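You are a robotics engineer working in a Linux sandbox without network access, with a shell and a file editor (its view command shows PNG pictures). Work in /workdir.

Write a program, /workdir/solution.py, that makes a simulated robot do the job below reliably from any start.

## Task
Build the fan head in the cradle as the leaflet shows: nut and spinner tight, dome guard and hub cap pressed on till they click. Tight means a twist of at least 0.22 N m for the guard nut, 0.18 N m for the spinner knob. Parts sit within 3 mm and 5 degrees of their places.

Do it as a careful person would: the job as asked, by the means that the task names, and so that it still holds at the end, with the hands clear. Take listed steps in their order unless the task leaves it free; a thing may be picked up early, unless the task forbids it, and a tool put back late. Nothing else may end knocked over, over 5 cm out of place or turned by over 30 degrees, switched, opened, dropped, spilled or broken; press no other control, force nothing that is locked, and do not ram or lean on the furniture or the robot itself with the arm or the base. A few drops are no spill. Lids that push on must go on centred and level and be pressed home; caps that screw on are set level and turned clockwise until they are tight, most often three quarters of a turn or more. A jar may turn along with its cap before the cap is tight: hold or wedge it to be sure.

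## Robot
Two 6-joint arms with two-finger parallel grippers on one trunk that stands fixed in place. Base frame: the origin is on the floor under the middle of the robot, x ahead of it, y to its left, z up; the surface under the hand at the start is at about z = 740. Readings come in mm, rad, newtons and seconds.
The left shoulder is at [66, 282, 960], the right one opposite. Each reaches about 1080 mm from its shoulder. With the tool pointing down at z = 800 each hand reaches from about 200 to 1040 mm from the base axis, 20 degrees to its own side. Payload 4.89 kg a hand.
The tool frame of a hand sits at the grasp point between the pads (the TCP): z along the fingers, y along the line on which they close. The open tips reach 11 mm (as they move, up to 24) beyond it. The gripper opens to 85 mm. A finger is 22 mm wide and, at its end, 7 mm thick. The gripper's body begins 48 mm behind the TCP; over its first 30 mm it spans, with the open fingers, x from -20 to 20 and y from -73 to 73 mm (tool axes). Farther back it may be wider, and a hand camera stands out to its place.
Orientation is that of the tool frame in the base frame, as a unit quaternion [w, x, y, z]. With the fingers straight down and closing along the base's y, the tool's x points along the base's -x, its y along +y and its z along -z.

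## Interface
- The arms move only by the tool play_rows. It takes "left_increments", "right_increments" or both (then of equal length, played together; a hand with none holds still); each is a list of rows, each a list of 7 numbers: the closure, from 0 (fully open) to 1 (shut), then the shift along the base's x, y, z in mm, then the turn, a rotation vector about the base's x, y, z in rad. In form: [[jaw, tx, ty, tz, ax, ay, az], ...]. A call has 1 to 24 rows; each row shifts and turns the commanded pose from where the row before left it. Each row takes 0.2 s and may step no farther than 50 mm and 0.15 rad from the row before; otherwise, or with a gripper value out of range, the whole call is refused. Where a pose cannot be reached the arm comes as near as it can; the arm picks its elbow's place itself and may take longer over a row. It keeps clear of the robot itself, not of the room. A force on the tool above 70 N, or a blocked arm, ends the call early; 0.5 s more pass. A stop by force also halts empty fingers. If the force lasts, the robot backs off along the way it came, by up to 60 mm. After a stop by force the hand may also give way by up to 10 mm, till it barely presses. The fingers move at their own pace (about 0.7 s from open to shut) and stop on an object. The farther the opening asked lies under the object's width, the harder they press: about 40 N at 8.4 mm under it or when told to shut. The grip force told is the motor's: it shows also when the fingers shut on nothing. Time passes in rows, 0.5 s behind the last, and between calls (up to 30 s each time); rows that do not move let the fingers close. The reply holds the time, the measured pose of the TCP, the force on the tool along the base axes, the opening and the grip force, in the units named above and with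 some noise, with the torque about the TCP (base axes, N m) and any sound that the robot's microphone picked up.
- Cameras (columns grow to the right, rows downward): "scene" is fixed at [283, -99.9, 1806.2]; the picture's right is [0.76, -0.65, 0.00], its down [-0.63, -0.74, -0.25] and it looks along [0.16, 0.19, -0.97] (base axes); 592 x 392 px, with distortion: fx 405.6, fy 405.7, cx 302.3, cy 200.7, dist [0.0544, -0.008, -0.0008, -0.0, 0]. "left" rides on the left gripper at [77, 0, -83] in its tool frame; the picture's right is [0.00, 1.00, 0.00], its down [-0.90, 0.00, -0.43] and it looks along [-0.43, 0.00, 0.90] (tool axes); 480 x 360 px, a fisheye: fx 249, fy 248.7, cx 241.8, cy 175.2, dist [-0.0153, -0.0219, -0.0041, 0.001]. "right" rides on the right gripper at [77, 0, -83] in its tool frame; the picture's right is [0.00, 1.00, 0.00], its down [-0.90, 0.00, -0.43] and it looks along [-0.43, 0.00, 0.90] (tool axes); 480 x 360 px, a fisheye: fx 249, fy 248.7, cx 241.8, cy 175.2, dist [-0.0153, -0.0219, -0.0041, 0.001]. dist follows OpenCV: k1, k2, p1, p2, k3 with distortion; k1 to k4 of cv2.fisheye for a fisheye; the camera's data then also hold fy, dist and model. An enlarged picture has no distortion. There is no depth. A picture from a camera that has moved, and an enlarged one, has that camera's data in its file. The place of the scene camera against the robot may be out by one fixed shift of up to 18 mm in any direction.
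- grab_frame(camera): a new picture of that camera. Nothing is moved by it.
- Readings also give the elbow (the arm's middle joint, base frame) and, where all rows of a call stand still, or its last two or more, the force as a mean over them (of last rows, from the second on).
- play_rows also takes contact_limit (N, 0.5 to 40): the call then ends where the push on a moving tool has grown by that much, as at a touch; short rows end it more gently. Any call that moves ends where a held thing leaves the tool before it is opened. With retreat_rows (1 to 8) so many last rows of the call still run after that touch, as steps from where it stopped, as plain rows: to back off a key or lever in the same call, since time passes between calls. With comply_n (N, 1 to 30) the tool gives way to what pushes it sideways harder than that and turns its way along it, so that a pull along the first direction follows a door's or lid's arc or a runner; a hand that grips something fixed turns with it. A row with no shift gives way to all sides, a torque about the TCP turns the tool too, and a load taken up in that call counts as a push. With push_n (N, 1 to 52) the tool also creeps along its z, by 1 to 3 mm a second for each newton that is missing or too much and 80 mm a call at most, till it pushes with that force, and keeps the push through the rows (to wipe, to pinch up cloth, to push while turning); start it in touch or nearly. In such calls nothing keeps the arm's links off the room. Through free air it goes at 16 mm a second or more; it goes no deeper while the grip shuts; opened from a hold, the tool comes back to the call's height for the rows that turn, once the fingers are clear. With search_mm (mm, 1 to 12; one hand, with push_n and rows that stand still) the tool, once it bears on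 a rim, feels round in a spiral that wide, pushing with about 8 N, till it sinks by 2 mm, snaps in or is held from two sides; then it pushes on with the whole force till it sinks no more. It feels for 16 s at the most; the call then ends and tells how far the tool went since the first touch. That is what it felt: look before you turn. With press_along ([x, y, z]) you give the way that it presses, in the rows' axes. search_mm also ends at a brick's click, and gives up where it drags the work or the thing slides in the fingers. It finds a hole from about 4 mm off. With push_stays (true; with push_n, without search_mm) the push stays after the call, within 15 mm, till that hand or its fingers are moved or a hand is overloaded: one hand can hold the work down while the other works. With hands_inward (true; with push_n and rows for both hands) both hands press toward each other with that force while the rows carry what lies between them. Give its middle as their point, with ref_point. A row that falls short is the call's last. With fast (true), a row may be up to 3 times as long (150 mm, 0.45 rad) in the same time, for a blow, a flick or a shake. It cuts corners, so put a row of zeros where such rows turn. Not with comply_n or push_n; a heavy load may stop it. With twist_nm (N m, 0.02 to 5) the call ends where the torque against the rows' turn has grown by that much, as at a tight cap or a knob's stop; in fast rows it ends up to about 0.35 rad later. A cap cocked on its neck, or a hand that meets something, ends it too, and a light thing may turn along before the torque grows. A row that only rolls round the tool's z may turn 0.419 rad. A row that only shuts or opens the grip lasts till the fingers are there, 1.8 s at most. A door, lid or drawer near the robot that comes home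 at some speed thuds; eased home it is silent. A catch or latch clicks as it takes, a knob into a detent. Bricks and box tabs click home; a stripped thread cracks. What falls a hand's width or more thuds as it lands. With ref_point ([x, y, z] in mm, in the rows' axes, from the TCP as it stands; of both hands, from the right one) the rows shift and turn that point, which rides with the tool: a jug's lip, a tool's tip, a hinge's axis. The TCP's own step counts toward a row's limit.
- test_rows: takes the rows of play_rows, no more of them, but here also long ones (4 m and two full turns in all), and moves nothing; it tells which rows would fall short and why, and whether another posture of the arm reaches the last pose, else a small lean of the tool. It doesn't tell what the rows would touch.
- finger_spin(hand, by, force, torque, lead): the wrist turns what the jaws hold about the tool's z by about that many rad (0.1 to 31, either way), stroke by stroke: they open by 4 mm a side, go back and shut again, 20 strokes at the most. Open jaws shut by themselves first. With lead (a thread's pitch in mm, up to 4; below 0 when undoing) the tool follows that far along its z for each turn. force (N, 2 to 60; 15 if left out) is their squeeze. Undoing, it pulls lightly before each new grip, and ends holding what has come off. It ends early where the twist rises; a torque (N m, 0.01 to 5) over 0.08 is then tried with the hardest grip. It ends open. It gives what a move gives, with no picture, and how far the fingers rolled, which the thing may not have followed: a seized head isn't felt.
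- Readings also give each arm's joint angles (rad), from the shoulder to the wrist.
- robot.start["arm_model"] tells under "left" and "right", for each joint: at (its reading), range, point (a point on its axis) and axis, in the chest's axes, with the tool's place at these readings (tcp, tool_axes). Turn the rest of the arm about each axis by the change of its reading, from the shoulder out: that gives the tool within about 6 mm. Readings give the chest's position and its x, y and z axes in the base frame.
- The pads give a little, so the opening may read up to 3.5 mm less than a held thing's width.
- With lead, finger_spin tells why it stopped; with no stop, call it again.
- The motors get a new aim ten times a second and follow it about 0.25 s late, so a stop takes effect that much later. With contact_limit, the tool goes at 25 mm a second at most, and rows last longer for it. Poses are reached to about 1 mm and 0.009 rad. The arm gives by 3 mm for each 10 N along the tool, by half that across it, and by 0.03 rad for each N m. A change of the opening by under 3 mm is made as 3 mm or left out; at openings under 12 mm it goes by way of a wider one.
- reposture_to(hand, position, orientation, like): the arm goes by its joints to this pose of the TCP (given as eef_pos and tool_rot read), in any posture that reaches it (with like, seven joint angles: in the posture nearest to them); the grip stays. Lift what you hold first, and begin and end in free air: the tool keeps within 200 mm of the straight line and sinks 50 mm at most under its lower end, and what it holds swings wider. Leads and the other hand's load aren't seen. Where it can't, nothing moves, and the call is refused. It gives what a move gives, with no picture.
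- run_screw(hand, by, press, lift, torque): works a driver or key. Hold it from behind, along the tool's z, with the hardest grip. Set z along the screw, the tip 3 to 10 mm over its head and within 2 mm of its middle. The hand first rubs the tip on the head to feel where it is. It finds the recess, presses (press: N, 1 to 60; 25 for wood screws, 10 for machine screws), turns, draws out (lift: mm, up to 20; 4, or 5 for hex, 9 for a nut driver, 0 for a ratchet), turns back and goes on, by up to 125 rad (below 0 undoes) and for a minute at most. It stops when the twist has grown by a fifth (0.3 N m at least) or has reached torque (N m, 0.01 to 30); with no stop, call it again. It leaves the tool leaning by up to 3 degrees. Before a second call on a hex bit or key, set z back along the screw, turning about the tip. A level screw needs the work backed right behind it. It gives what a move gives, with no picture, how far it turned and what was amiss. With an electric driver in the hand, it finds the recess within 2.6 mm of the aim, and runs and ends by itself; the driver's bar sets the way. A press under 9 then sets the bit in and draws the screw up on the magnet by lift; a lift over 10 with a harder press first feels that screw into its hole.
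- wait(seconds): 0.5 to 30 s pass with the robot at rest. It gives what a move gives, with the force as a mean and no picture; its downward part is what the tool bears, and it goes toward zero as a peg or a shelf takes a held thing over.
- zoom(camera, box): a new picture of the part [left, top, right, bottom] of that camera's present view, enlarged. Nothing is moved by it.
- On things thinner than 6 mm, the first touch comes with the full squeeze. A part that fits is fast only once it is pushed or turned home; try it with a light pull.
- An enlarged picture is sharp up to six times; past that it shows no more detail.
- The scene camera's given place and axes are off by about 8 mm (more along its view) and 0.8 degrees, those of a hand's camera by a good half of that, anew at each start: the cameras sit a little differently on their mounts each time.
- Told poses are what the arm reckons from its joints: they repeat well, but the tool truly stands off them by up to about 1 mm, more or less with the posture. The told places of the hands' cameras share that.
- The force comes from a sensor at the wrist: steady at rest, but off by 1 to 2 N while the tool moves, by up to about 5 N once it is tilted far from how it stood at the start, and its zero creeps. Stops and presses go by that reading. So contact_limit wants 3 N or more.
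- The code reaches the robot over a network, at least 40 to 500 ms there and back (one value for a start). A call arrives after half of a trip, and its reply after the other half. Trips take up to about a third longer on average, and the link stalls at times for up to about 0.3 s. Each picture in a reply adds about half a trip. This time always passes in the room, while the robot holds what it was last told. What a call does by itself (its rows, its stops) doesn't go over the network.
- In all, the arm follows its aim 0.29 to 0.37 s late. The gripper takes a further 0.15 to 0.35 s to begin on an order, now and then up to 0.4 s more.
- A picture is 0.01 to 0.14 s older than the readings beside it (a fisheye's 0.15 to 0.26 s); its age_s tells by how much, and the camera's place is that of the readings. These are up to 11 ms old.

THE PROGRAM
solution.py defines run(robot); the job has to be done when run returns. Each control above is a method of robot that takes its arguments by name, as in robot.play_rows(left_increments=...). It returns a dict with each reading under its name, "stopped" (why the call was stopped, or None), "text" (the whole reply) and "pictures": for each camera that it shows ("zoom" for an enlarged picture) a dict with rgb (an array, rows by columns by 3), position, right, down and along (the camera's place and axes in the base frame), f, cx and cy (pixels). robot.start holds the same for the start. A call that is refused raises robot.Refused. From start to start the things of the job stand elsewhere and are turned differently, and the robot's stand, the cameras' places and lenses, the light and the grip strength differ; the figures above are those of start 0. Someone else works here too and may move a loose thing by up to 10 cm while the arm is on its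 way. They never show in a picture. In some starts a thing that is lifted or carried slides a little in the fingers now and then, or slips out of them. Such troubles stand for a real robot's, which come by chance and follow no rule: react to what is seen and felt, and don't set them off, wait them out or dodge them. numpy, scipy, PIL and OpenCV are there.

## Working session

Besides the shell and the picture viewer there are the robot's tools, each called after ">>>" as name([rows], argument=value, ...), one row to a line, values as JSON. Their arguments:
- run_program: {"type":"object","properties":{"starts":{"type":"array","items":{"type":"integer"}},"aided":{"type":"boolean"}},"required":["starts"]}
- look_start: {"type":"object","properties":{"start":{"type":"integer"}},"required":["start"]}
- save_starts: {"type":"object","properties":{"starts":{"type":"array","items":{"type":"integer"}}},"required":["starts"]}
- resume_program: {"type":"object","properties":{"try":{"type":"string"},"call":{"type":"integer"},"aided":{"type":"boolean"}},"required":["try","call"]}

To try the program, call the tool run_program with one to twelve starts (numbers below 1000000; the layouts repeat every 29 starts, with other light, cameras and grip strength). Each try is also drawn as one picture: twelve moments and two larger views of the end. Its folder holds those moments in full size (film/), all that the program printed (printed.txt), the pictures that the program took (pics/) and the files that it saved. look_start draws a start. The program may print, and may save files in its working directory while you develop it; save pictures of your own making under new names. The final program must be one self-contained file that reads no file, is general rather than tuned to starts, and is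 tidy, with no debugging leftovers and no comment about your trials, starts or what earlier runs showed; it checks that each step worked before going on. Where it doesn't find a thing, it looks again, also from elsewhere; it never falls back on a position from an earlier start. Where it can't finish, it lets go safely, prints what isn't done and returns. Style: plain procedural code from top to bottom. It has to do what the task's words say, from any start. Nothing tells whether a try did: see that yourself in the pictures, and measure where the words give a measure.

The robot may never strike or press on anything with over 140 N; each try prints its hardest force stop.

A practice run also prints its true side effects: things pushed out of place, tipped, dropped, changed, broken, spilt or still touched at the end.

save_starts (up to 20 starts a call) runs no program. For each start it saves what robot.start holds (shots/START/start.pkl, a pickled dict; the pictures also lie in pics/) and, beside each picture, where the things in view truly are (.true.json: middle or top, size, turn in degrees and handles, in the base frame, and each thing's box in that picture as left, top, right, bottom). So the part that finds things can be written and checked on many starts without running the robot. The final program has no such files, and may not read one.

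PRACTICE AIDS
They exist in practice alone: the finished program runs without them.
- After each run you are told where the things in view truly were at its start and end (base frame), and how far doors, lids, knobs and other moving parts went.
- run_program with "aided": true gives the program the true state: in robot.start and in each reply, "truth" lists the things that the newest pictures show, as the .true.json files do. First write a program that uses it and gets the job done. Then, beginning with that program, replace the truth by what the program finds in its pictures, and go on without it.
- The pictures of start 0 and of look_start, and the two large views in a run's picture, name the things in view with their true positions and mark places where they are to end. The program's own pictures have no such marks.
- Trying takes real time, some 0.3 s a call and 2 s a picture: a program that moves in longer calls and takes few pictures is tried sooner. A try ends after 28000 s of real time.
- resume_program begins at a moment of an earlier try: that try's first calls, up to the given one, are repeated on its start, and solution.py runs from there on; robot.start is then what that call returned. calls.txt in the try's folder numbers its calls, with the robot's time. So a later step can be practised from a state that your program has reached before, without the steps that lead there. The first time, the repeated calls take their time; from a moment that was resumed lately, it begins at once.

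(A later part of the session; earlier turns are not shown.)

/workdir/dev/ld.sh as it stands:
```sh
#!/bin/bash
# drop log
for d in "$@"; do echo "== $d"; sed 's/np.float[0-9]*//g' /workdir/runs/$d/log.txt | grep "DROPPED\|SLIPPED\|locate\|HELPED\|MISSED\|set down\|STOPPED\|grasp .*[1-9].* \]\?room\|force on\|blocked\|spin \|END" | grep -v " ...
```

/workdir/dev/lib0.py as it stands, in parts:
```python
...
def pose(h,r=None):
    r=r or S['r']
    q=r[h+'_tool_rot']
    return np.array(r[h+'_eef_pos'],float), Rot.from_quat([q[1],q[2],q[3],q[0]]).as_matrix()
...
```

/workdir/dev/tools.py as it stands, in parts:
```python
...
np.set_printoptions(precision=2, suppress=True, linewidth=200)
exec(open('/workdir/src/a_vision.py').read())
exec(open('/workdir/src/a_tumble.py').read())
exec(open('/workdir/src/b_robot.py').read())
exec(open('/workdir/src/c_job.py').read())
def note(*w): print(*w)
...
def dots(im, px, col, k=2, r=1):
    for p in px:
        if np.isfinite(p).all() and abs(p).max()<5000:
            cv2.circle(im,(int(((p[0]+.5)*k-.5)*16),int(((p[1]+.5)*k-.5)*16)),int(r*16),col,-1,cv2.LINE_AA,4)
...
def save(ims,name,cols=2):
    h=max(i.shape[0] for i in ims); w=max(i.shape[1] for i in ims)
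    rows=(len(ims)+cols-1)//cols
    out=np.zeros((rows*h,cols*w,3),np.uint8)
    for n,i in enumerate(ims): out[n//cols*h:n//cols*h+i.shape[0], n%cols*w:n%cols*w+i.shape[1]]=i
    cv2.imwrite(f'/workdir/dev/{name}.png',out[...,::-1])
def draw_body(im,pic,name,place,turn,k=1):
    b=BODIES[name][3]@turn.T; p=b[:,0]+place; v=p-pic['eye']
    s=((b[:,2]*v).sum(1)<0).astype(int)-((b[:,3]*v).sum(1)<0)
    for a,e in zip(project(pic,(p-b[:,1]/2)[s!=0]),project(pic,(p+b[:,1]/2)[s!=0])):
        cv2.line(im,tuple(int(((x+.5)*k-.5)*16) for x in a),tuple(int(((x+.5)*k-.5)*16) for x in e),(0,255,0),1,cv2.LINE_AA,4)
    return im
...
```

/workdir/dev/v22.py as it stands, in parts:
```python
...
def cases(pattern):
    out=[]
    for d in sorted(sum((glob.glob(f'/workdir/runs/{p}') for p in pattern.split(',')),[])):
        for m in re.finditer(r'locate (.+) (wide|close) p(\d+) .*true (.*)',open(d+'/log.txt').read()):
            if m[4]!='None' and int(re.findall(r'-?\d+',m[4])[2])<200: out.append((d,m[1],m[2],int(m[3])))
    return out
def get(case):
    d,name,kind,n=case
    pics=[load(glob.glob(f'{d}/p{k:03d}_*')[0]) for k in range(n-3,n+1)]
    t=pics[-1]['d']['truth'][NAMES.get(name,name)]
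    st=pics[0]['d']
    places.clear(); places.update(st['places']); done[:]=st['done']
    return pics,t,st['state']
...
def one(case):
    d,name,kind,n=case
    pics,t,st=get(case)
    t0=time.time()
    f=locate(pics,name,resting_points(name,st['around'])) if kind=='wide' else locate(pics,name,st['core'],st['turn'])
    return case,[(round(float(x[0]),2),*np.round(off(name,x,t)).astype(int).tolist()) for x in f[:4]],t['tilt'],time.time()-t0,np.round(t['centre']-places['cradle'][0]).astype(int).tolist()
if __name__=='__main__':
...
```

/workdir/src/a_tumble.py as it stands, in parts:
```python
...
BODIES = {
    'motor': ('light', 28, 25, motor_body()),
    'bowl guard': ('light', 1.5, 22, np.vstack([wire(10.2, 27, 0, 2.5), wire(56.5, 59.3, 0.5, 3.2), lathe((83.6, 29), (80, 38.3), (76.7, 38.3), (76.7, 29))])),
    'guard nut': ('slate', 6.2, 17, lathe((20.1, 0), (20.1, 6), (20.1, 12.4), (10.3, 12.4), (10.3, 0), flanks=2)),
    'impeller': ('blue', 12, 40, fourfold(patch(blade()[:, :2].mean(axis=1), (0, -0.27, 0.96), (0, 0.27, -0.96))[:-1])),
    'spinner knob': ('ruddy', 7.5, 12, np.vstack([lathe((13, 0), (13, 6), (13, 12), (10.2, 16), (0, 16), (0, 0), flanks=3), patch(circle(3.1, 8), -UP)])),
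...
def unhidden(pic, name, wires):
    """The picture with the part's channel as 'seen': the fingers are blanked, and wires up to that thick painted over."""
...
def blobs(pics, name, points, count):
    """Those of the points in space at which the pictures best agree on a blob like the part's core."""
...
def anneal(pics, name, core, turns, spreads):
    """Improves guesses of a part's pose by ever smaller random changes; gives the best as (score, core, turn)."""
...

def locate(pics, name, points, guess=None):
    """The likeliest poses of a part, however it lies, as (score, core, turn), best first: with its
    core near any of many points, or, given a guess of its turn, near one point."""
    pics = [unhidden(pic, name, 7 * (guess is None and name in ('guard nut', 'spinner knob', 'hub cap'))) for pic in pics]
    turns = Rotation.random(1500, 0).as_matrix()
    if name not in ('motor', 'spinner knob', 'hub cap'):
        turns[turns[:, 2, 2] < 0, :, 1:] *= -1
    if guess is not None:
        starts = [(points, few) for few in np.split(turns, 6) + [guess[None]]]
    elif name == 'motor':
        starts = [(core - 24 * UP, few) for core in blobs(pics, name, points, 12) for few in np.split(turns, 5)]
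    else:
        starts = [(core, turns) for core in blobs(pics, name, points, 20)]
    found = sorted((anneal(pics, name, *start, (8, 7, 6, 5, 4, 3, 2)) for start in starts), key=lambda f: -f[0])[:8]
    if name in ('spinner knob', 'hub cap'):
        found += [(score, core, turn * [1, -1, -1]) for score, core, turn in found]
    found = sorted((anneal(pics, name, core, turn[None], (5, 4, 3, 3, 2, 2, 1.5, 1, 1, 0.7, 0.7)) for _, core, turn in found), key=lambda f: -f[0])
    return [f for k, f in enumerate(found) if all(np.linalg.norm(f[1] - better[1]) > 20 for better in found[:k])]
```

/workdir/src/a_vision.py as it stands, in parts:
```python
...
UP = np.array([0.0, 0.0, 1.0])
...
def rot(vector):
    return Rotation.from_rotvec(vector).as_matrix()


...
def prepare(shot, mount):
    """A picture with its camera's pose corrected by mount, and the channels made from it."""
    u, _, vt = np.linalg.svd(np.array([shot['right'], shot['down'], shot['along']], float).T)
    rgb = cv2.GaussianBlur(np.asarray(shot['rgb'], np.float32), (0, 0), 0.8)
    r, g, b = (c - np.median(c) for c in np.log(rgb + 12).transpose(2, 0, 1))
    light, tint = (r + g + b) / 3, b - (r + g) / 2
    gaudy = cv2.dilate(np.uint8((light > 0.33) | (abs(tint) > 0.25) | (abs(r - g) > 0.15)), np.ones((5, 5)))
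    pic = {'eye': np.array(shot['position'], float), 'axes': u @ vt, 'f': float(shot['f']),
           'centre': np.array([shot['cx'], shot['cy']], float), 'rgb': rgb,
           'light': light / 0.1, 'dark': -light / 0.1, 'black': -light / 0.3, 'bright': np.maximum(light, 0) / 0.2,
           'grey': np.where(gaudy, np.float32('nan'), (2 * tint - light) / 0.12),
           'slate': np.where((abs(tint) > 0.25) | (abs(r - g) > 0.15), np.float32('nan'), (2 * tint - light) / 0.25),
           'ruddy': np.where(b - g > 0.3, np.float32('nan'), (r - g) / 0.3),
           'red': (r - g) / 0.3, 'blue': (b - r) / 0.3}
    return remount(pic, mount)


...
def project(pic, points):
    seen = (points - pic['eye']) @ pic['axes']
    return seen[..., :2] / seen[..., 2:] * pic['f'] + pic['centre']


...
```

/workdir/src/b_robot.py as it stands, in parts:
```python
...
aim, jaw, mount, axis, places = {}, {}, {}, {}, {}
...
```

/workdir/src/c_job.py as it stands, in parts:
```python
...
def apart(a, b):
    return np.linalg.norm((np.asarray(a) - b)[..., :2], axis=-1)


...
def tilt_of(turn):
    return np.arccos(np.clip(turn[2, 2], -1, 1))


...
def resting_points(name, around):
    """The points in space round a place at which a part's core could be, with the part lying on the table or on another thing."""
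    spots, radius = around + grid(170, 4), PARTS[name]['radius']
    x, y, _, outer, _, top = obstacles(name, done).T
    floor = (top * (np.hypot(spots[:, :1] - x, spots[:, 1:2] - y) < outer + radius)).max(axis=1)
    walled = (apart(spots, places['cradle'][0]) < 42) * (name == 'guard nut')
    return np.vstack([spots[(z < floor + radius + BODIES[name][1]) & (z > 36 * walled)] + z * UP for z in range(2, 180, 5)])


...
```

```bash
cd /workdir; dev/ld.sh 034_start0 034_start1 034_start3 034_start6 | cut -c1-170 | head -150
```

```text
== 034_start0
[ 118.4] set down spinner knob lean -0.0 at [549.66 129.3 766.58 0. -0. 0. ]
[ 161.0] DROPPED motor row 6 of 7
[ 161.0] SLIPPED motor [489.71 -29.35 792.1 ]
[ 179.1] locate motor wide p27 [(0.29, 737, 163), (0.17, 675, 130), (0.16, 666, 150)] true ([-89, 510, 281], 0)
[ 179.1] HELPED 0.0 [5. 8.]
[ 190.0] locate motor close p31 [(0.42, 63, 172)] true ([-89, 510, 281], 0)
[ 190.0] HELPED 0.31 [5. 7.]
[ 190.0] grasp motor [ 399.74 479.39 1043.71 0.08 -0.13 -0.03] room 250.44
[ 220.8] MISSED motor [-0.84 -0.39 -1.21 0. 0. -0. ] 44.4
[ 231.8] locate motor wide p35 [(0.71, 2, 0), (0.25, 31, 18), (0.16, 111, 17)] true ([-102, 537, 57], 0)
[ 247.5] locate motor close p39 [(0.7, 2, 1)] true ([-102, 537, 57], 0)
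[ 280.9] DROPPED motor row 13 of 14
[ 280.9] SLIPPED motor [488.16 -28.79 794.7 ]
[ 299.0] locate motor wide p45 [(0.36, 160, 103), (0.34, 44, -42), (0.24, 44, 108)] true ([0, -27, 63], 52)
[ 299.0] HELPED 0.68 [1. 1.]
[ 315.4] locate motor close p49 [(0.7, 2, 2)] true ([0, -27, 63], 52)
[ 315.4] grasp motor [492.55 -76.41 823.03 0.54 0.08 1.45] room 27.6
[ 334.8] set down motor lean 0.4 at [375.07 149.7 825.57 0. 0.4 0. ]
[ 367.7] locate motor wide p53 [(0.7, 2, 1), (0.35, 139, 172), (0.27, 119, 164)] true ([-119, 179, 57], 0)
[ 383.5] locate motor close p57 [(0.75, 1, 0)] true ([-119, 179, 57], 0)
[ 454.4] DROPPED bowl guard row 5 of 8
[ 454.4] SLIPPED bowl guard [488.49 -29.23 881.44]
[ 473.2] locate bowl guard wide p67 [(0.74, 1, 0), (0.24, 225, -2), (0.19, 196, 63)] true ([-5, 63, 80], 22)
[ 490.5] locate bowl guard close p71 [(0.64, 2, -1)] true ([-5, 63, 80], 22)
[ 490.5] grasp bowl guard [489.22 117.78 825.49 -0.36 -0.04 -0.08] room 48.8
[ 511.1] set down bowl guard lean 0.0 at [429.99 268.75 795.28 0. 0. 0. ]
[ 536.5] locate bowl guard wide p75 [(0.9, 3, 2)] true ([-58, 219, 19], 0)
[ 554.0] locate bowl guard close p79 [(0.76, 2, 1)] true ([-58, 219, 19], 0)
[ 582.5] DROPPED bowl guard row 5 of 6
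[ 582.5] SLIPPED bowl guard [489.5 -30.28 882.56]
[ 600.6] locate bowl guard wide p85 [(0.88, 1, 0), (0.23, 255, 11)] true ([-98, 64, 23], 4)
[ 617.7] locate bowl guard close p89 [(0.82, 1, 1)] true ([-98, 64, 23], 4)
[ 617.7] grasp bowl guard [373.34 112.43 794.39 -0.04 -0.07 0.2 ] room 31.58
[ 639.2] set down bowl guard lean 0.0 at [419.87 267.98 795.13 0. 0. 0. ]
[ 665.9] locate bowl guard wide p93 [(0.89, 2, 2)] true ([-69, 219, 19], 0)
[ 682.9] locate bowl guard close p97 [(0.74, 2, 1)] true ([-69, 219, 19], 0)
[ 758.7] DROPPED guard nut row 7 of 10
[ 758.7] SLIPPED guard nut [489.37 -29.29 882.1 ]
[ 776.6] locate guard nut wide p107 [(0.67, 6, 0), (0.62, 26, 1), (0.6, 59, -3)] true ([-25, 23, 87], 91)
[ 791.7] locate guard nut close p111 [(0.57, 4, -4)] true ([-25, 23, 87], 91)
[ 791.7] grasp guard nut [453.42 -2.79 835.74 -0.22 -0.64 -0.33] room -3.38
[ 809.1] set down guard nut lean 0.8 at [440.45 125.23 765.52 0.27 0.75 -0.35]
[ 818.2] STOPPED the guard nut could not be carried
[ 824.9] END ['motor', 'bowl guard'] 46.33
== 034_start1
[ 125.6] locate guard nut wide p25 [(0.82, 134, 68), (0.74, 2, 169), (0.54, 149, 72)] true ([-101, -43, 6], 0)
[ 125.6] HELPED 0.73 [ 3. 10.]
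[ 140.8] locate guard nut close p29 [(0.67, 2, 8)] true ([-101, -43, 6], 0)
[ 161.9] set down guard nut lean 0.0 at [369.76 -69.48 764.43 0. -0. -0.35]
[ 163.8] SLIPPED guard nut [438.79 -72.96 760.2 ]
[ 178.8] locate guard nut wide p35 [(0.75, 3, 10), (0.73, 132, 65), (0.55, 149, 72)] true ([-101, -43, 6], 0)
[ 193.5] locate guard nut close p39 [(0.64, 3, 12)] true ([-101, -43, 6], 0)
[ 193.5] grasp guard nut [442.19 -72.82 765.92 -0.03 0.2 -0.01] room 14.79
[ 209.8] set down guard nut lean -0.0 at [369.6 -70.48 764.45 0. -0. 0. ]
[ 231.3] locate guard nut wide p43 [(0.79, 3, 11), (0.57, 127, 69)] true ([-171, -41, 6], 0)
[ 246.3] locate guard nut close p47 [(0.79, 3, 10)] true ([-171, -41, 6], 0)
[ 268.6] set down hub cap lean 0.0 at [ 490.51 -199.06 765.26 0. 0. 0. ]
[ 0.0] STOPPED row 1 steps farther than a row can; nothing moved
== 034_start3
[ 178.9] set down hub cap lean -0.01 at [470. 251.31 764.99 0. -0.01 0. ]
[ 231.2] DROPPED motor row 0 of 4
[ 231.2] SLIPPED motor [588.52 121.08 792. ]
[ 246.0] locate motor wide p35 [(0.44, 51, -79), (0.3, 294, 73), (0.29, 292, 55)] true ([-193, -18, 25], 90)
[ 246.0] HELPED 0.68 [ 0. -0.]
[ 265.4] locate motor close p39 [(0.85, 2, -1)] true ([-193, -18, 25], 90)
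[ 265.4] grasp motor [369.56 105.28 778.52 -0.04 -0.75 -0.06] room 12.44
[ 290.4] set down motor lean 0.8 at [433.14 101.22 822.71 0. 0.8 0. ]
[ 321.9] locate motor wide p43 [(0.74, 1, 1), (0.28, 263, 155), (0.25, 254, 37)] true ([-223, -17, 57], 0)
[ 341.0] locate motor close p47 [(0.73, 1, 1)] true ([-223, -17, 57], 0)
[ 379.8] DROPPED motor row 5 of 6
[ 379.8] SLIPPED motor [589.29 121.12 792.1 ]
[ 394.6] locate motor wide p53 [(0.53, 38, -46), (0.29, 158, 108), (0.29, 185, 100)] true ([26, -1, 61], 55)
[ 394.6] HELPED 0.76 [1. 1.]
[ 413.3] locate motor close p57 [(0.74, 2, 1)] true ([26, -1, 61], 55)
[ 413.3] grasp motor [635.9 121.64 821.2 -0. 0.58 0.01] room 34.95
[ 437.8] set down motor lean -0.4 at [413.1 100.61 823.33 0. -0.4 0. ]
[ 467.7] locate motor wide p61 [(0.7, 1, 0), (0.28, 31, 11), (0.26, 216, 32)] true ([-171, -21, 57], 0)
[ 486.4] locate motor close p65 [(0.75, 1, 1)] true ([-171, -21, 57], 0)
[ 569.2] DROPPED bowl guard row 2 of 5
[ 569.2] SLIPPED bowl guard [589.02 121.05 881.16]
[ 583.2] locate bowl guard wide p75 [(0.78, 2, 1), (0.16, 164, 56)] true ([26, 148, 19], 0)
[ 603.3] locate bowl guard close p79 [(0.78, 2, 1)] true ([26, 148, 19], 0)
[ 637.1] DROPPED bowl guard row 3 of 5
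[ 637.1] SLIPPED bowl guard [588.48 121.39 882.13]
[ 651.3] locate bowl guard wide p85 [(0.84, 1, 1), (0.23, 320, 12), (0.18, 143, 54)] true ([19, 123, 19], 0)
[ 671.2] locate bowl guard close p89 [(0.8, 2, 2)] true ([19, 123, 19], 0)
[ 759.2] DROPPED guard nut row 3 of 6
[ 759.2] SLIPPED guard nut [588.72 120.81 881.9 ]
[ 773.6] locate guard nut wide p99 [(0.6, 190, 67)] true ([-73, 22, 6], 180)
[ 773.6] HELPED 0.35 [1. 3.]
[ 792.0] locate guard nut close p103 [(0.69, 4, 8)] true ([-73, 22, 6], 180)
[ 799.7] grasp guard nut [508.52 145.63 766.73 -0.1 -0.59 -0.17] room 10.24
[ 829.3] locate guard nut wide p109 [(0.59, 193, 63), (0.52, 16, 105)] true ([-73, 22, 6], 180)
[ 829.3] HELPED 0.54 [2. 7.]
[ 847.5] locate guard nut close p113 [(0.67, 3, 2)] true ([-73, 22, 6], 180)
[ 855.2] grasp guard nut [509.43 148.7 766.73 -0.3 -0.52 2.62] room 6.95
[ 878.0] set down guard nut lean 0.6 at [430.89 189.15 766.73 -0.59 0.1 1.4 ]
[ 914.9] locate guard nut wide p119 [(0.79, 2, 6)] true ([-160, 59, 6], 180)
[ 933.1] locate guard nut close p123 [(0.92, 2, 3)] true ([-160, 59, 6], 180)
[ 968.0] DROPPED guard nut row 2 of 5
[ 968.0] SLIPPED guard nut [589.65 120.97 881.7 ]
[ 982.6] locate guard nut wide p129 [(0.59, 174, 66)] true ([-86, 8, 6], 180)
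[ 982.6] HELPED 0.51 [1. 2.]
[1000.7] locate guard nut close p133 [(0.8, 3, 4)] true ([-86, 8, 6], 180)
[1008.6] grasp guard nut [497.89 129.52 766.94 0. -0.4 0. ] room 7.3
[1027.3] set down guard nut lean -0.4 at [413.94 131.47 766.94 0. -0.4 0. ]
[1060.5] locate guard nut wide p139 [(0.8, [419.0, 132.0, 747.0])] true None
[1078.5] locate guard nut close p143 [(0.93, [419.0, 133.0, 749.0])] true None
[1193.3] spin fingers rolled: 15.70; strokes: 7 [589.2 120.8 834.8 0.01 -0. 0.01]
[1263.2] spin fingers rolled: 15.70; strokes: 7 [589.4 121. 833.6 0. 0.01 0. ]
[1332.8] spin fingers rolled: 15.70; strokes: 7 [589.8 120.9 835.4 -0.01 0.02 -0. ]
[1402.2] spin fingers rolled: 15.70; strokes: 7 [589.3 121. 834.9 0.01 0.01 0.01]
[1472.2] spin fingers rolled: 15.70; strokes: 7 [588.9 120.9 834.1 0.01 -0.01 0.01]
[1541.6] spin fingers rolled: 15.70; strokes: 7 [589.6 119.9 832.9 -0.01 -0.01 0.01]
[1541.6] STOPPED the guard nut did not get tight
[1544.5] END ['motor', 'bowl guard'] 48.89
== 034_start6
[ 128.2] DROPPED motor row 3 of 7
[ 128.2] SLIPPED motor [540.56 -30.72 794. ]
[ 146.4] locate motor wide p25 [(0.74, 2, 1), (0.35, 278, 163), (0.29, 302, 165)] true ([-94, 95, 57], 0)
[ 161.8] locate motor close p29 [(0.77, 1, 0)] true ([-94, 95, 57], 0)
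[ 198.6] DROPPED motor row 2 of 4
[ 198.6] SLIPPED motor [540.2 -30.81 794.2 ]
[ 216.7] locate motor wide p35 [(0.8, 1, 0), (0.32, 317, 65), (0.32, 289, 60)] true ([-130, 81, 25], 90)
[ 232.3] locate motor close p39 [(0.85, 1, 0)] true ([-130, 81, 25], 90)
[ 232.3] grasp motor [391.8 64.7 778.74 -0.33 -0.48 -0.6 ] room 17.18
[ 258.2] set down motor lean 1.0 at [379.1 133.77 823.43 0.45 0.78 -0.52]
[ 285.2] locate motor wide p43 [(0.71, 1, 1), (0.3, 162, 165), (0.23, 44, 27)] true ([-174, 170, 57], 0)
[ 300.6] locate motor close p47 [(0.76, 1, 0)] true ([-174, 170, 57], 0)
[ 362.4] locate bowl guard wide p56 [(0.89, 1, 2)] true ([5, 197, 19], 0)
[ 379.9] locate bowl guard close p60 [(0.73, 4, 2)] true ([5, 197, 19], 0)
[ 407.3] DROPPED bowl guard row 4 of 5
[ 407.3] SLIPPED bowl guard [540.07 -30.86 882.35]
[ 425.6] locate bowl guard wide p66 [(0.22, 160, -11), (0.18, 132, 56), (0.12, 196, 2)] true ([-1, -15, 92], 32)
[ 425.6] HELPED 0.61 [ 1. -1.]
[ 442.8] locate bowl guard close p70 [(0.48, 3, -1)] true ([-1, -15, 92], 32)
[ 442.8] grasp bowl guard [542.05 3.3 906.1 0.55 -0.02 -0.04] room 19.61
[ 459.2] set down bowl guard lean 0.0 at [500.41 228.86 794.97 0. 0. 0. ]
[ 492.5] locate bowl guard wide p74 [(0.87, 1, 2)] true ([-40, 182, 19], 0)
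[ 509.2] locate bowl guard close p78 [(0.73, 2, 1)] true ([-40, 182, 19], 0)
[ 536.7] DROPPED bowl guard row 1 of 5
[ 536.7] SLIPPED bowl guard [541.04 -31.01 881.44]
[ 555.5] locate bowl guard wide p84 [(0.74, 3, 1), (0.24, 343, 22), (0.18, 310, 87)] true ([-20, 161, 19], 0)
[ 572.5] locate bowl guard close p88 [(0.77, 1, 2)] true ([-20, 161, 19], 0)
[ 649.5] DROPPED guard nut row 5 of 6
[ 649.5] SLIPPED guard nut [541.11 -30.66 882.2 ]
[ 667.5] locate guard nut wide p98 [(0.73, 1, 5), (0.54, 278, 60), (0.46, 215, 36)] true ([-36, 7, 74], 178)
[ 682.7] locate guard nut close p102 [(0.7, 3, 1)] true ([-36, 7, 74], 178)
[ 682.7] grasp guard nut [511.33 -24.37 836.32 0.09 0.44 -0.2 ] room 7.91
```

```bash
cd /workdir; export OMP_NUM_THREADS=1; python3 dev/v22.py '034_*' wide 'nut|spinner' 2>&1 | cut -c1-220; python3 dev/v22.py '034_*' close 'nut|spinner' 2>&1 | cut -c1-220; cat dev/v24.py
```

```text
034_start1 guard nut wide 25 [(0.84, 135, 65), (0.8, 84, 74), (0.64, 2, 5), (0.45, 248, 72)] [-101, -43, 6] 0
034_start1 guard nut wide 35 [(0.85, 135, 64), (0.81, 84, 73), (0.66, 3, 9), (0.45, 239, 73)] [-101, -43, 6] 0
034_start1 guard nut wide 43 [(0.91, 201, 60), (0.81, 144, 62), (0.7, 2, 7), (0.68, 186, 82)] [-171, -41, 6] 0
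034_start3 guard nut wide 99 [(0.58, 57, 86), (0.42, 229, 73), (0.39, 87, 89)] [-73, 22, 6] 180
034_start3 guard nut wide 109 [(0.56, 55, 76), (0.49, 68, 73), (0.48, 3, 8), (0.41, 94, 88)] [-73, 22, 6] 180
034_start3 guard nut wide 129 [(0.57, 64, 86), (0.39, 88, 90), (0.38, 108, 90), (0.38, 76, 88)] [-86, 8, 6] 180
034_start6 guard nut wide 98 [(0.7, 217, 57), (0.57, 2, 30), (0.4, 172, 72)] [-36, 7, 74] 178
034_start6 guard nut wide 116 [(0.58, 240, 58), (0.44, 99, 87), (0.4, 185, 74), (0.38, 17, 71)] [-66, 15, 6] 0
guard nut 4/12 score min/med (np.float64(0.59), np.float64(0.68)) false max 0.91 err mean [4.  5.5] s 3.9
spinner knob 2/2 score min/med (np.float64(0.59), np.float64(0.7749999999999999)) false max 0.04 err mean [ 2.5 46.5] s 4.8
034_start0 guard nut close 111 [(0.45, 4, -6)] [-25, 23, 87] 91
034_start6 guard nut close 120 [(0.42, 3, 10)] [-66, 15, 6] 0
034_start6 guard nut close 130 [(0.69, 3, 10)] [-159, 61, 6] 0
034_start6 spinner knob close 194 [(0.56, 4, -120)] [14, 56, 79] 149
guard nut 9/12 score min/med (np.float64(0.59), np.float64(0.63)) false max 0.0 err mean [2.   2.78] s 1.4
spinner knob 1/2 score min/med (np.float64(0.93), np.float64(0.93)) false max 0.0 err mean [1. 0.] s 2.4
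src=open('/workdir/dev/v22.py').read().split("if __name__")[0]; exec(src)
ims=[]
for a in sys.argv[1:]:
    run,n,*k=a.split(':')
    c=[c for c in cases(run) if c[3]==int(n)][0]
    pics,t,st=get(c); name=c[1]
    f=locate(pics,name,resting_points(name,st['around'])) if c[2]=='wide' else locate(pics,name,st['core'],st['turn'])
    for j in (k[0] if k else '3'):
        pic=pics[int(j)]
        im=canvas(pic,1,gain=200/np.percentile(pic['d']['rgb'],97))
        for s,core,turn in f[:2]: draw_body(im,pic,name,core-BODIES[name][1]*turn[:,2],turn)
        dots(im,project(pic,np.array([t['centre']])),(255,255,0),1,2)
        ims.append(im)
save(ims,'m1',3)
```

```bash
cd /workdir; export OMP_NUM_THREADS=1; python3 dev/v24.py 034_start1:25:03 034_start3:99:03 034_start6:116:03 2>&1 | tail -3
```

```text
(no output)
```

View /workdir/dev/m1.png

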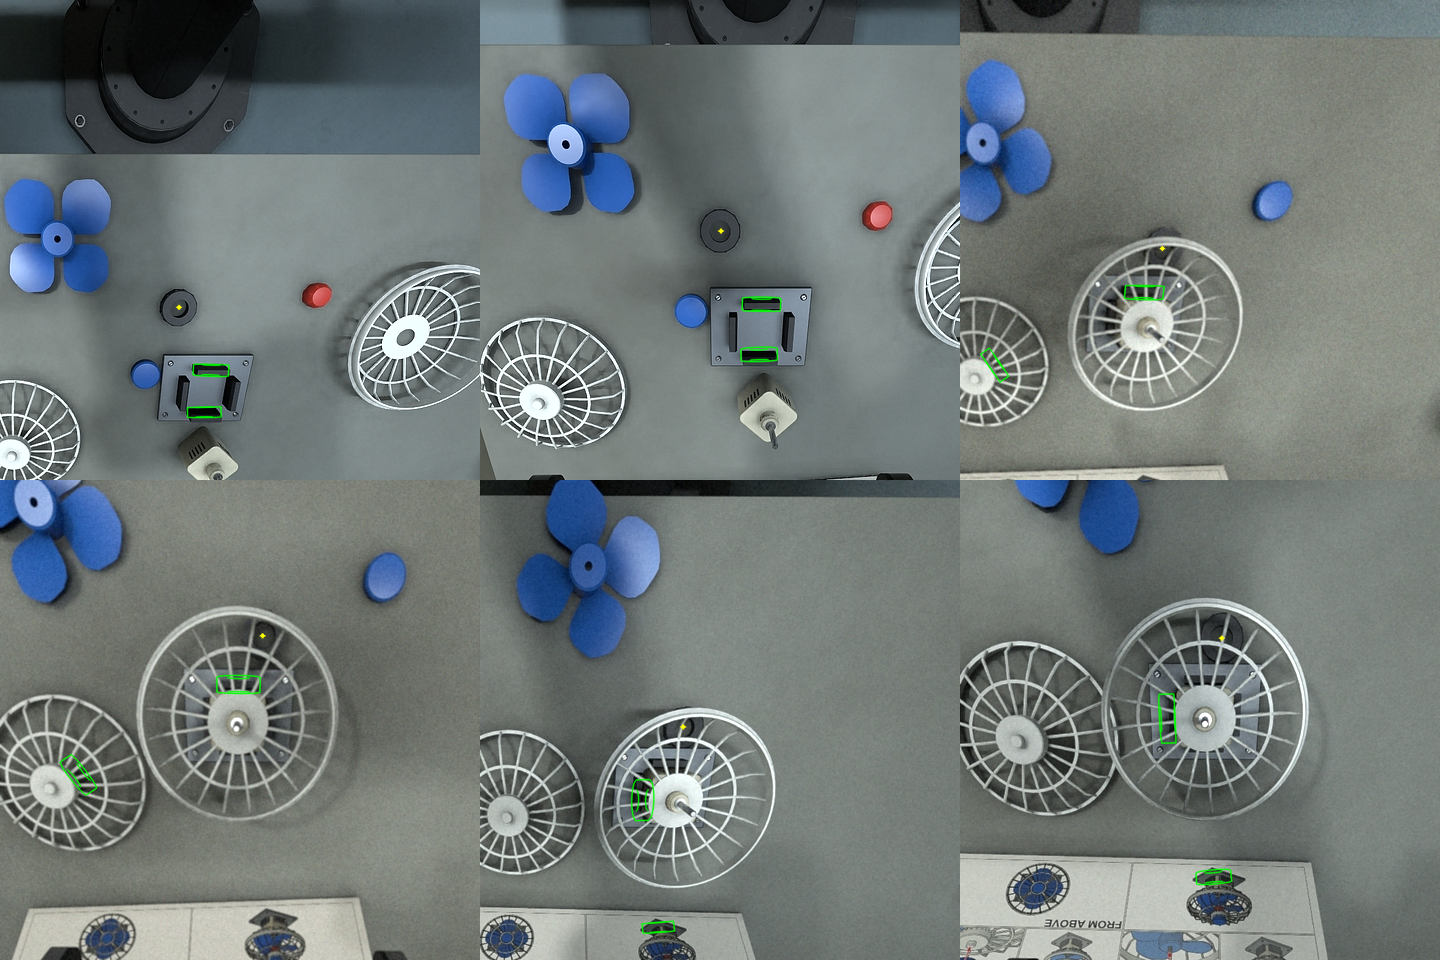

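```bash
cd /workdir; export OMP_NUM_THREADS=1; cp -r src dev/src_v3; python3 - <<'E'
import re
p='src/a_vision.py'; s=open(p).read()
s=s.replace("np.float32('nan'), (2 * tint - light) / 0.25),","np.float32('nan'), np.maximum(2 * tint - light, 0) / 0.25),")
open(p,'w').write(s)
p='src/a_tumble.py'; s=open(p).read()
old=s[s.index("def locate("):]
new='''def locate(pics, name, points, guess=None):
    """The likeliest poses of a part with its core at one of the points, however it lies, as
    (score, core, turn), best first. Given a guess (core, turn), only poses near that are tried."""
    def ranked(poses):
        return sorted((pose for pose in poses if np.linalg.norm(points - pose[1], axis=1).min() < 7), key=lambda pose: -pose[0])

    pics = [unhidden(pic, name, 7 * (guess is None and name in ('guard nut', 'spinner knob', 'hub cap'))) for pic in pics]
    turns = np.vstack([Rotation.random(1497, 0).as_matrix(), rot(np.outer([0, 0.5, 1], UP))])
    if name not in ('motor', 'spinner knob', 'hub cap'):
        turns[turns[:, 2, 2] < 0, :, 1:] *= -1
    if guess:
        starts = [(guess[0], few) for few in np.split(turns, 6) + [guess[1][None]]]
    elif name == 'motor':
        starts = [(core - 24 * UP, few) for core in blobs(pics, name, points, 12) for few in np.split(turns, 5)]
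    else:
        starts = [(core, turns) for core in blobs(pics, name, points, 20)]
    found = ranked(anneal(pics, name, *start, (8, 7, 6, 5, 4, 3, 2)) for start in starts)[:8]
    if name in ('spinner knob', 'hub cap'):
        found += [(score, core, turn * [1, -1, -1]) for score, core, turn in found]
    found = ranked(anneal(pics, name, core, turn[None], (5, 4, 3, 3, 2, 2, 1.5, 1, 1, 0.7, 0.7)) for _, core, turn in found)
    return [pose for k, pose in enumerate(found) if all(np.linalg.norm(pose[1] - better[1]) > 20 for better in found[:k])]
'''
s=s.replace(old,new); open(p,'w').write(s)
p='src/c_job.py'; s=open(p).read()
s=s.replace("walled = (apart(spots, places['cradle'][0]) < 42) * (name == 'guard nut')","walled = (apart(spots, places['cradle'][0]) < 48) * (name == 'guard nut')")
s=s.replace("(z > 36 * walled)","(z > 40 * walled)")
open(p,'w').write(s)
p='dev/v22.py'; s=open(p).read()
s=s.replace("locate(pics,name,st['core'],st['turn'])","locate(pics,name,resting_points(name,st['around']),(st['core'],st['turn']))")
s=s.replace("    return case,[","    f=f or [(0,np.zeros(3),np.eye(3))]\n    return case,[")
open(p,'w').write(s)
p='dev/v24.py'; s=open(p).read()
s=s.replace("locate(pics,name,st['core'],st['turn'])","locate(pics,name,resting_points(name,st['around']),(st['core'],st['turn']))")
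open(p,'w').write(s)
E
python3 dev/v22.py '034_*' wide 'nut' 2>&1 | cut -c1-220; python3 dev/v22.py '034_*' close 'nut' 2>&1 | cut -c1-220
```

```text
034_start3 guard nut wide 99 [(0.44, 60, 88), (0.36, 225, 68), (0.34, 74, 89), (0.26, 186, 86)] [-73, 22, 6] 180
034_start3 guard nut wide 109 [(0.51, 54, 74), (0.48, 2, 6), (0.35, 73, 83)] [-73, 22, 6] 180
034_start3 guard nut wide 129 [(0.51, 65, 86), (0.34, 225, 68), (0.32, 99, 88), (0.31, 62, 86)] [-86, 8, 6] 180
034_start6 guard nut wide 98 [(0.59, 218, 57), (0.57, 1, 27), (0.35, 167, 72)] [-36, 7, 74] 178
034_start6 guard nut wide 116 [(0.59, 241, 59), (0.42, 3, 8), (0.4, 89, 90), (0.36, 186, 67)] [-66, 15, 6] 0
guard nut 7/12 score min/med (np.float64(0.58), np.float64(0.64)) false max 0.59 err mean [2.71 5.43] s 3.8
034_start6 guard nut close 130 [(0.69, 3, 10)] [-159, 61, 6] 0
guard nut 11/12 score min/med (np.float64(0.4), np.float64(0.62)) false max 0.0 err mean [2.   2.82] s 1.5
```

```bash
cd /workdir; export OMP_NUM_THREADS=1; cat > dev/v26.py <<'E'
src=open('/workdir/dev/v22.py').read().split("if __name__")[0]; exec(src)
ims=[]
for a in sys.argv[1:]:
    run,n=a.split(':')
    c=[c for c in cases(run) if c[3]==int(n)][0]
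    pics,t,st=get(c); name=c[1]
    pts=resting_points(name,st['around'])
    f=locate(pics,name,pts)
    print([(round(float(s),2),(core-places['cradle'][0]).round().tolist(),round(np.degrees(tilt_of(turn)))) for s,core,turn in f])
    seen=[unhidden(p,name,7) for p in pics]
    print(' blobs',[int(np.linalg.norm(b-t['centre'])) for b in blobs(seen,name,pts,20)], 'true', anneal(seen,name,np.array(t['centre'],float),np.eye(3)[None],(1,1,.7))[0])
    for pic in seen:
        im=np.uint8(np.clip(np.nan_to_num(pic['seen'],nan=-1)*50+50,0,255))[...,None].repeat(3,2)
        dots(im,project(pic,np.array([t['centre']])),(255,255,0),1,2)
        for s,core,turn in f[:1]: draw_body(im,pic,name,core-BODIES[name][1]*turn[:,2],turn)
        ims.append(im)
save(ims,'m1',4)
E
python3 dev/v26.py 034_start3:99 034_start3:129 034_start6:116
```

```text
[(0.44, [-32.0, 7.0, 48.0], 88), (0.36, [54.0, -161.0, 34.0], 68), (0.34, [-8.0, 34.0, 40.0], 91), (0.26, [-106.0, -160.0, 21.0], 86)]
 blobs [179, 207, 169, 195, 183, 173, 2, 146, 180, 61, 192, 17, 227, 97, 90, 238, 189, 220, 135, 64] true 0.2848347
[(0.51, [-31.0, 0.0, 41.0], 86), (0.34, [62.0, -159.0, 32.0], 68), (0.32, [-3.0, 35.0, 53.0], 88), (0.31, [-90.0, 8.0, 68.0], 86), (0.3, [-98.0, 8.0, 30.0], 83), (0.26, [-105.0, -160.0, 20.0], 86)]
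 blobs [159, 190, 170, 148, 167, 28, 10, 158, 63, 163, 129, 56, 77, 123, 172, 225, 111, 151, 105, 174] true 0.4431118
[(0.59, [174.0, 24.0, 26.0], 59), (0.42, [-65.0, 15.0, 8.0], 8), (0.4, [-4.0, -34.0, 48.0], 90), (0.36, [18.0, -148.0, 32.0], 67)]
 blobs [149, 165, 161, 184, 193, 236, 128, 176, 156, 109, 107, 13, 184, 98, 123, 21, 112, 145, 179, 188] true 0.42738113
```

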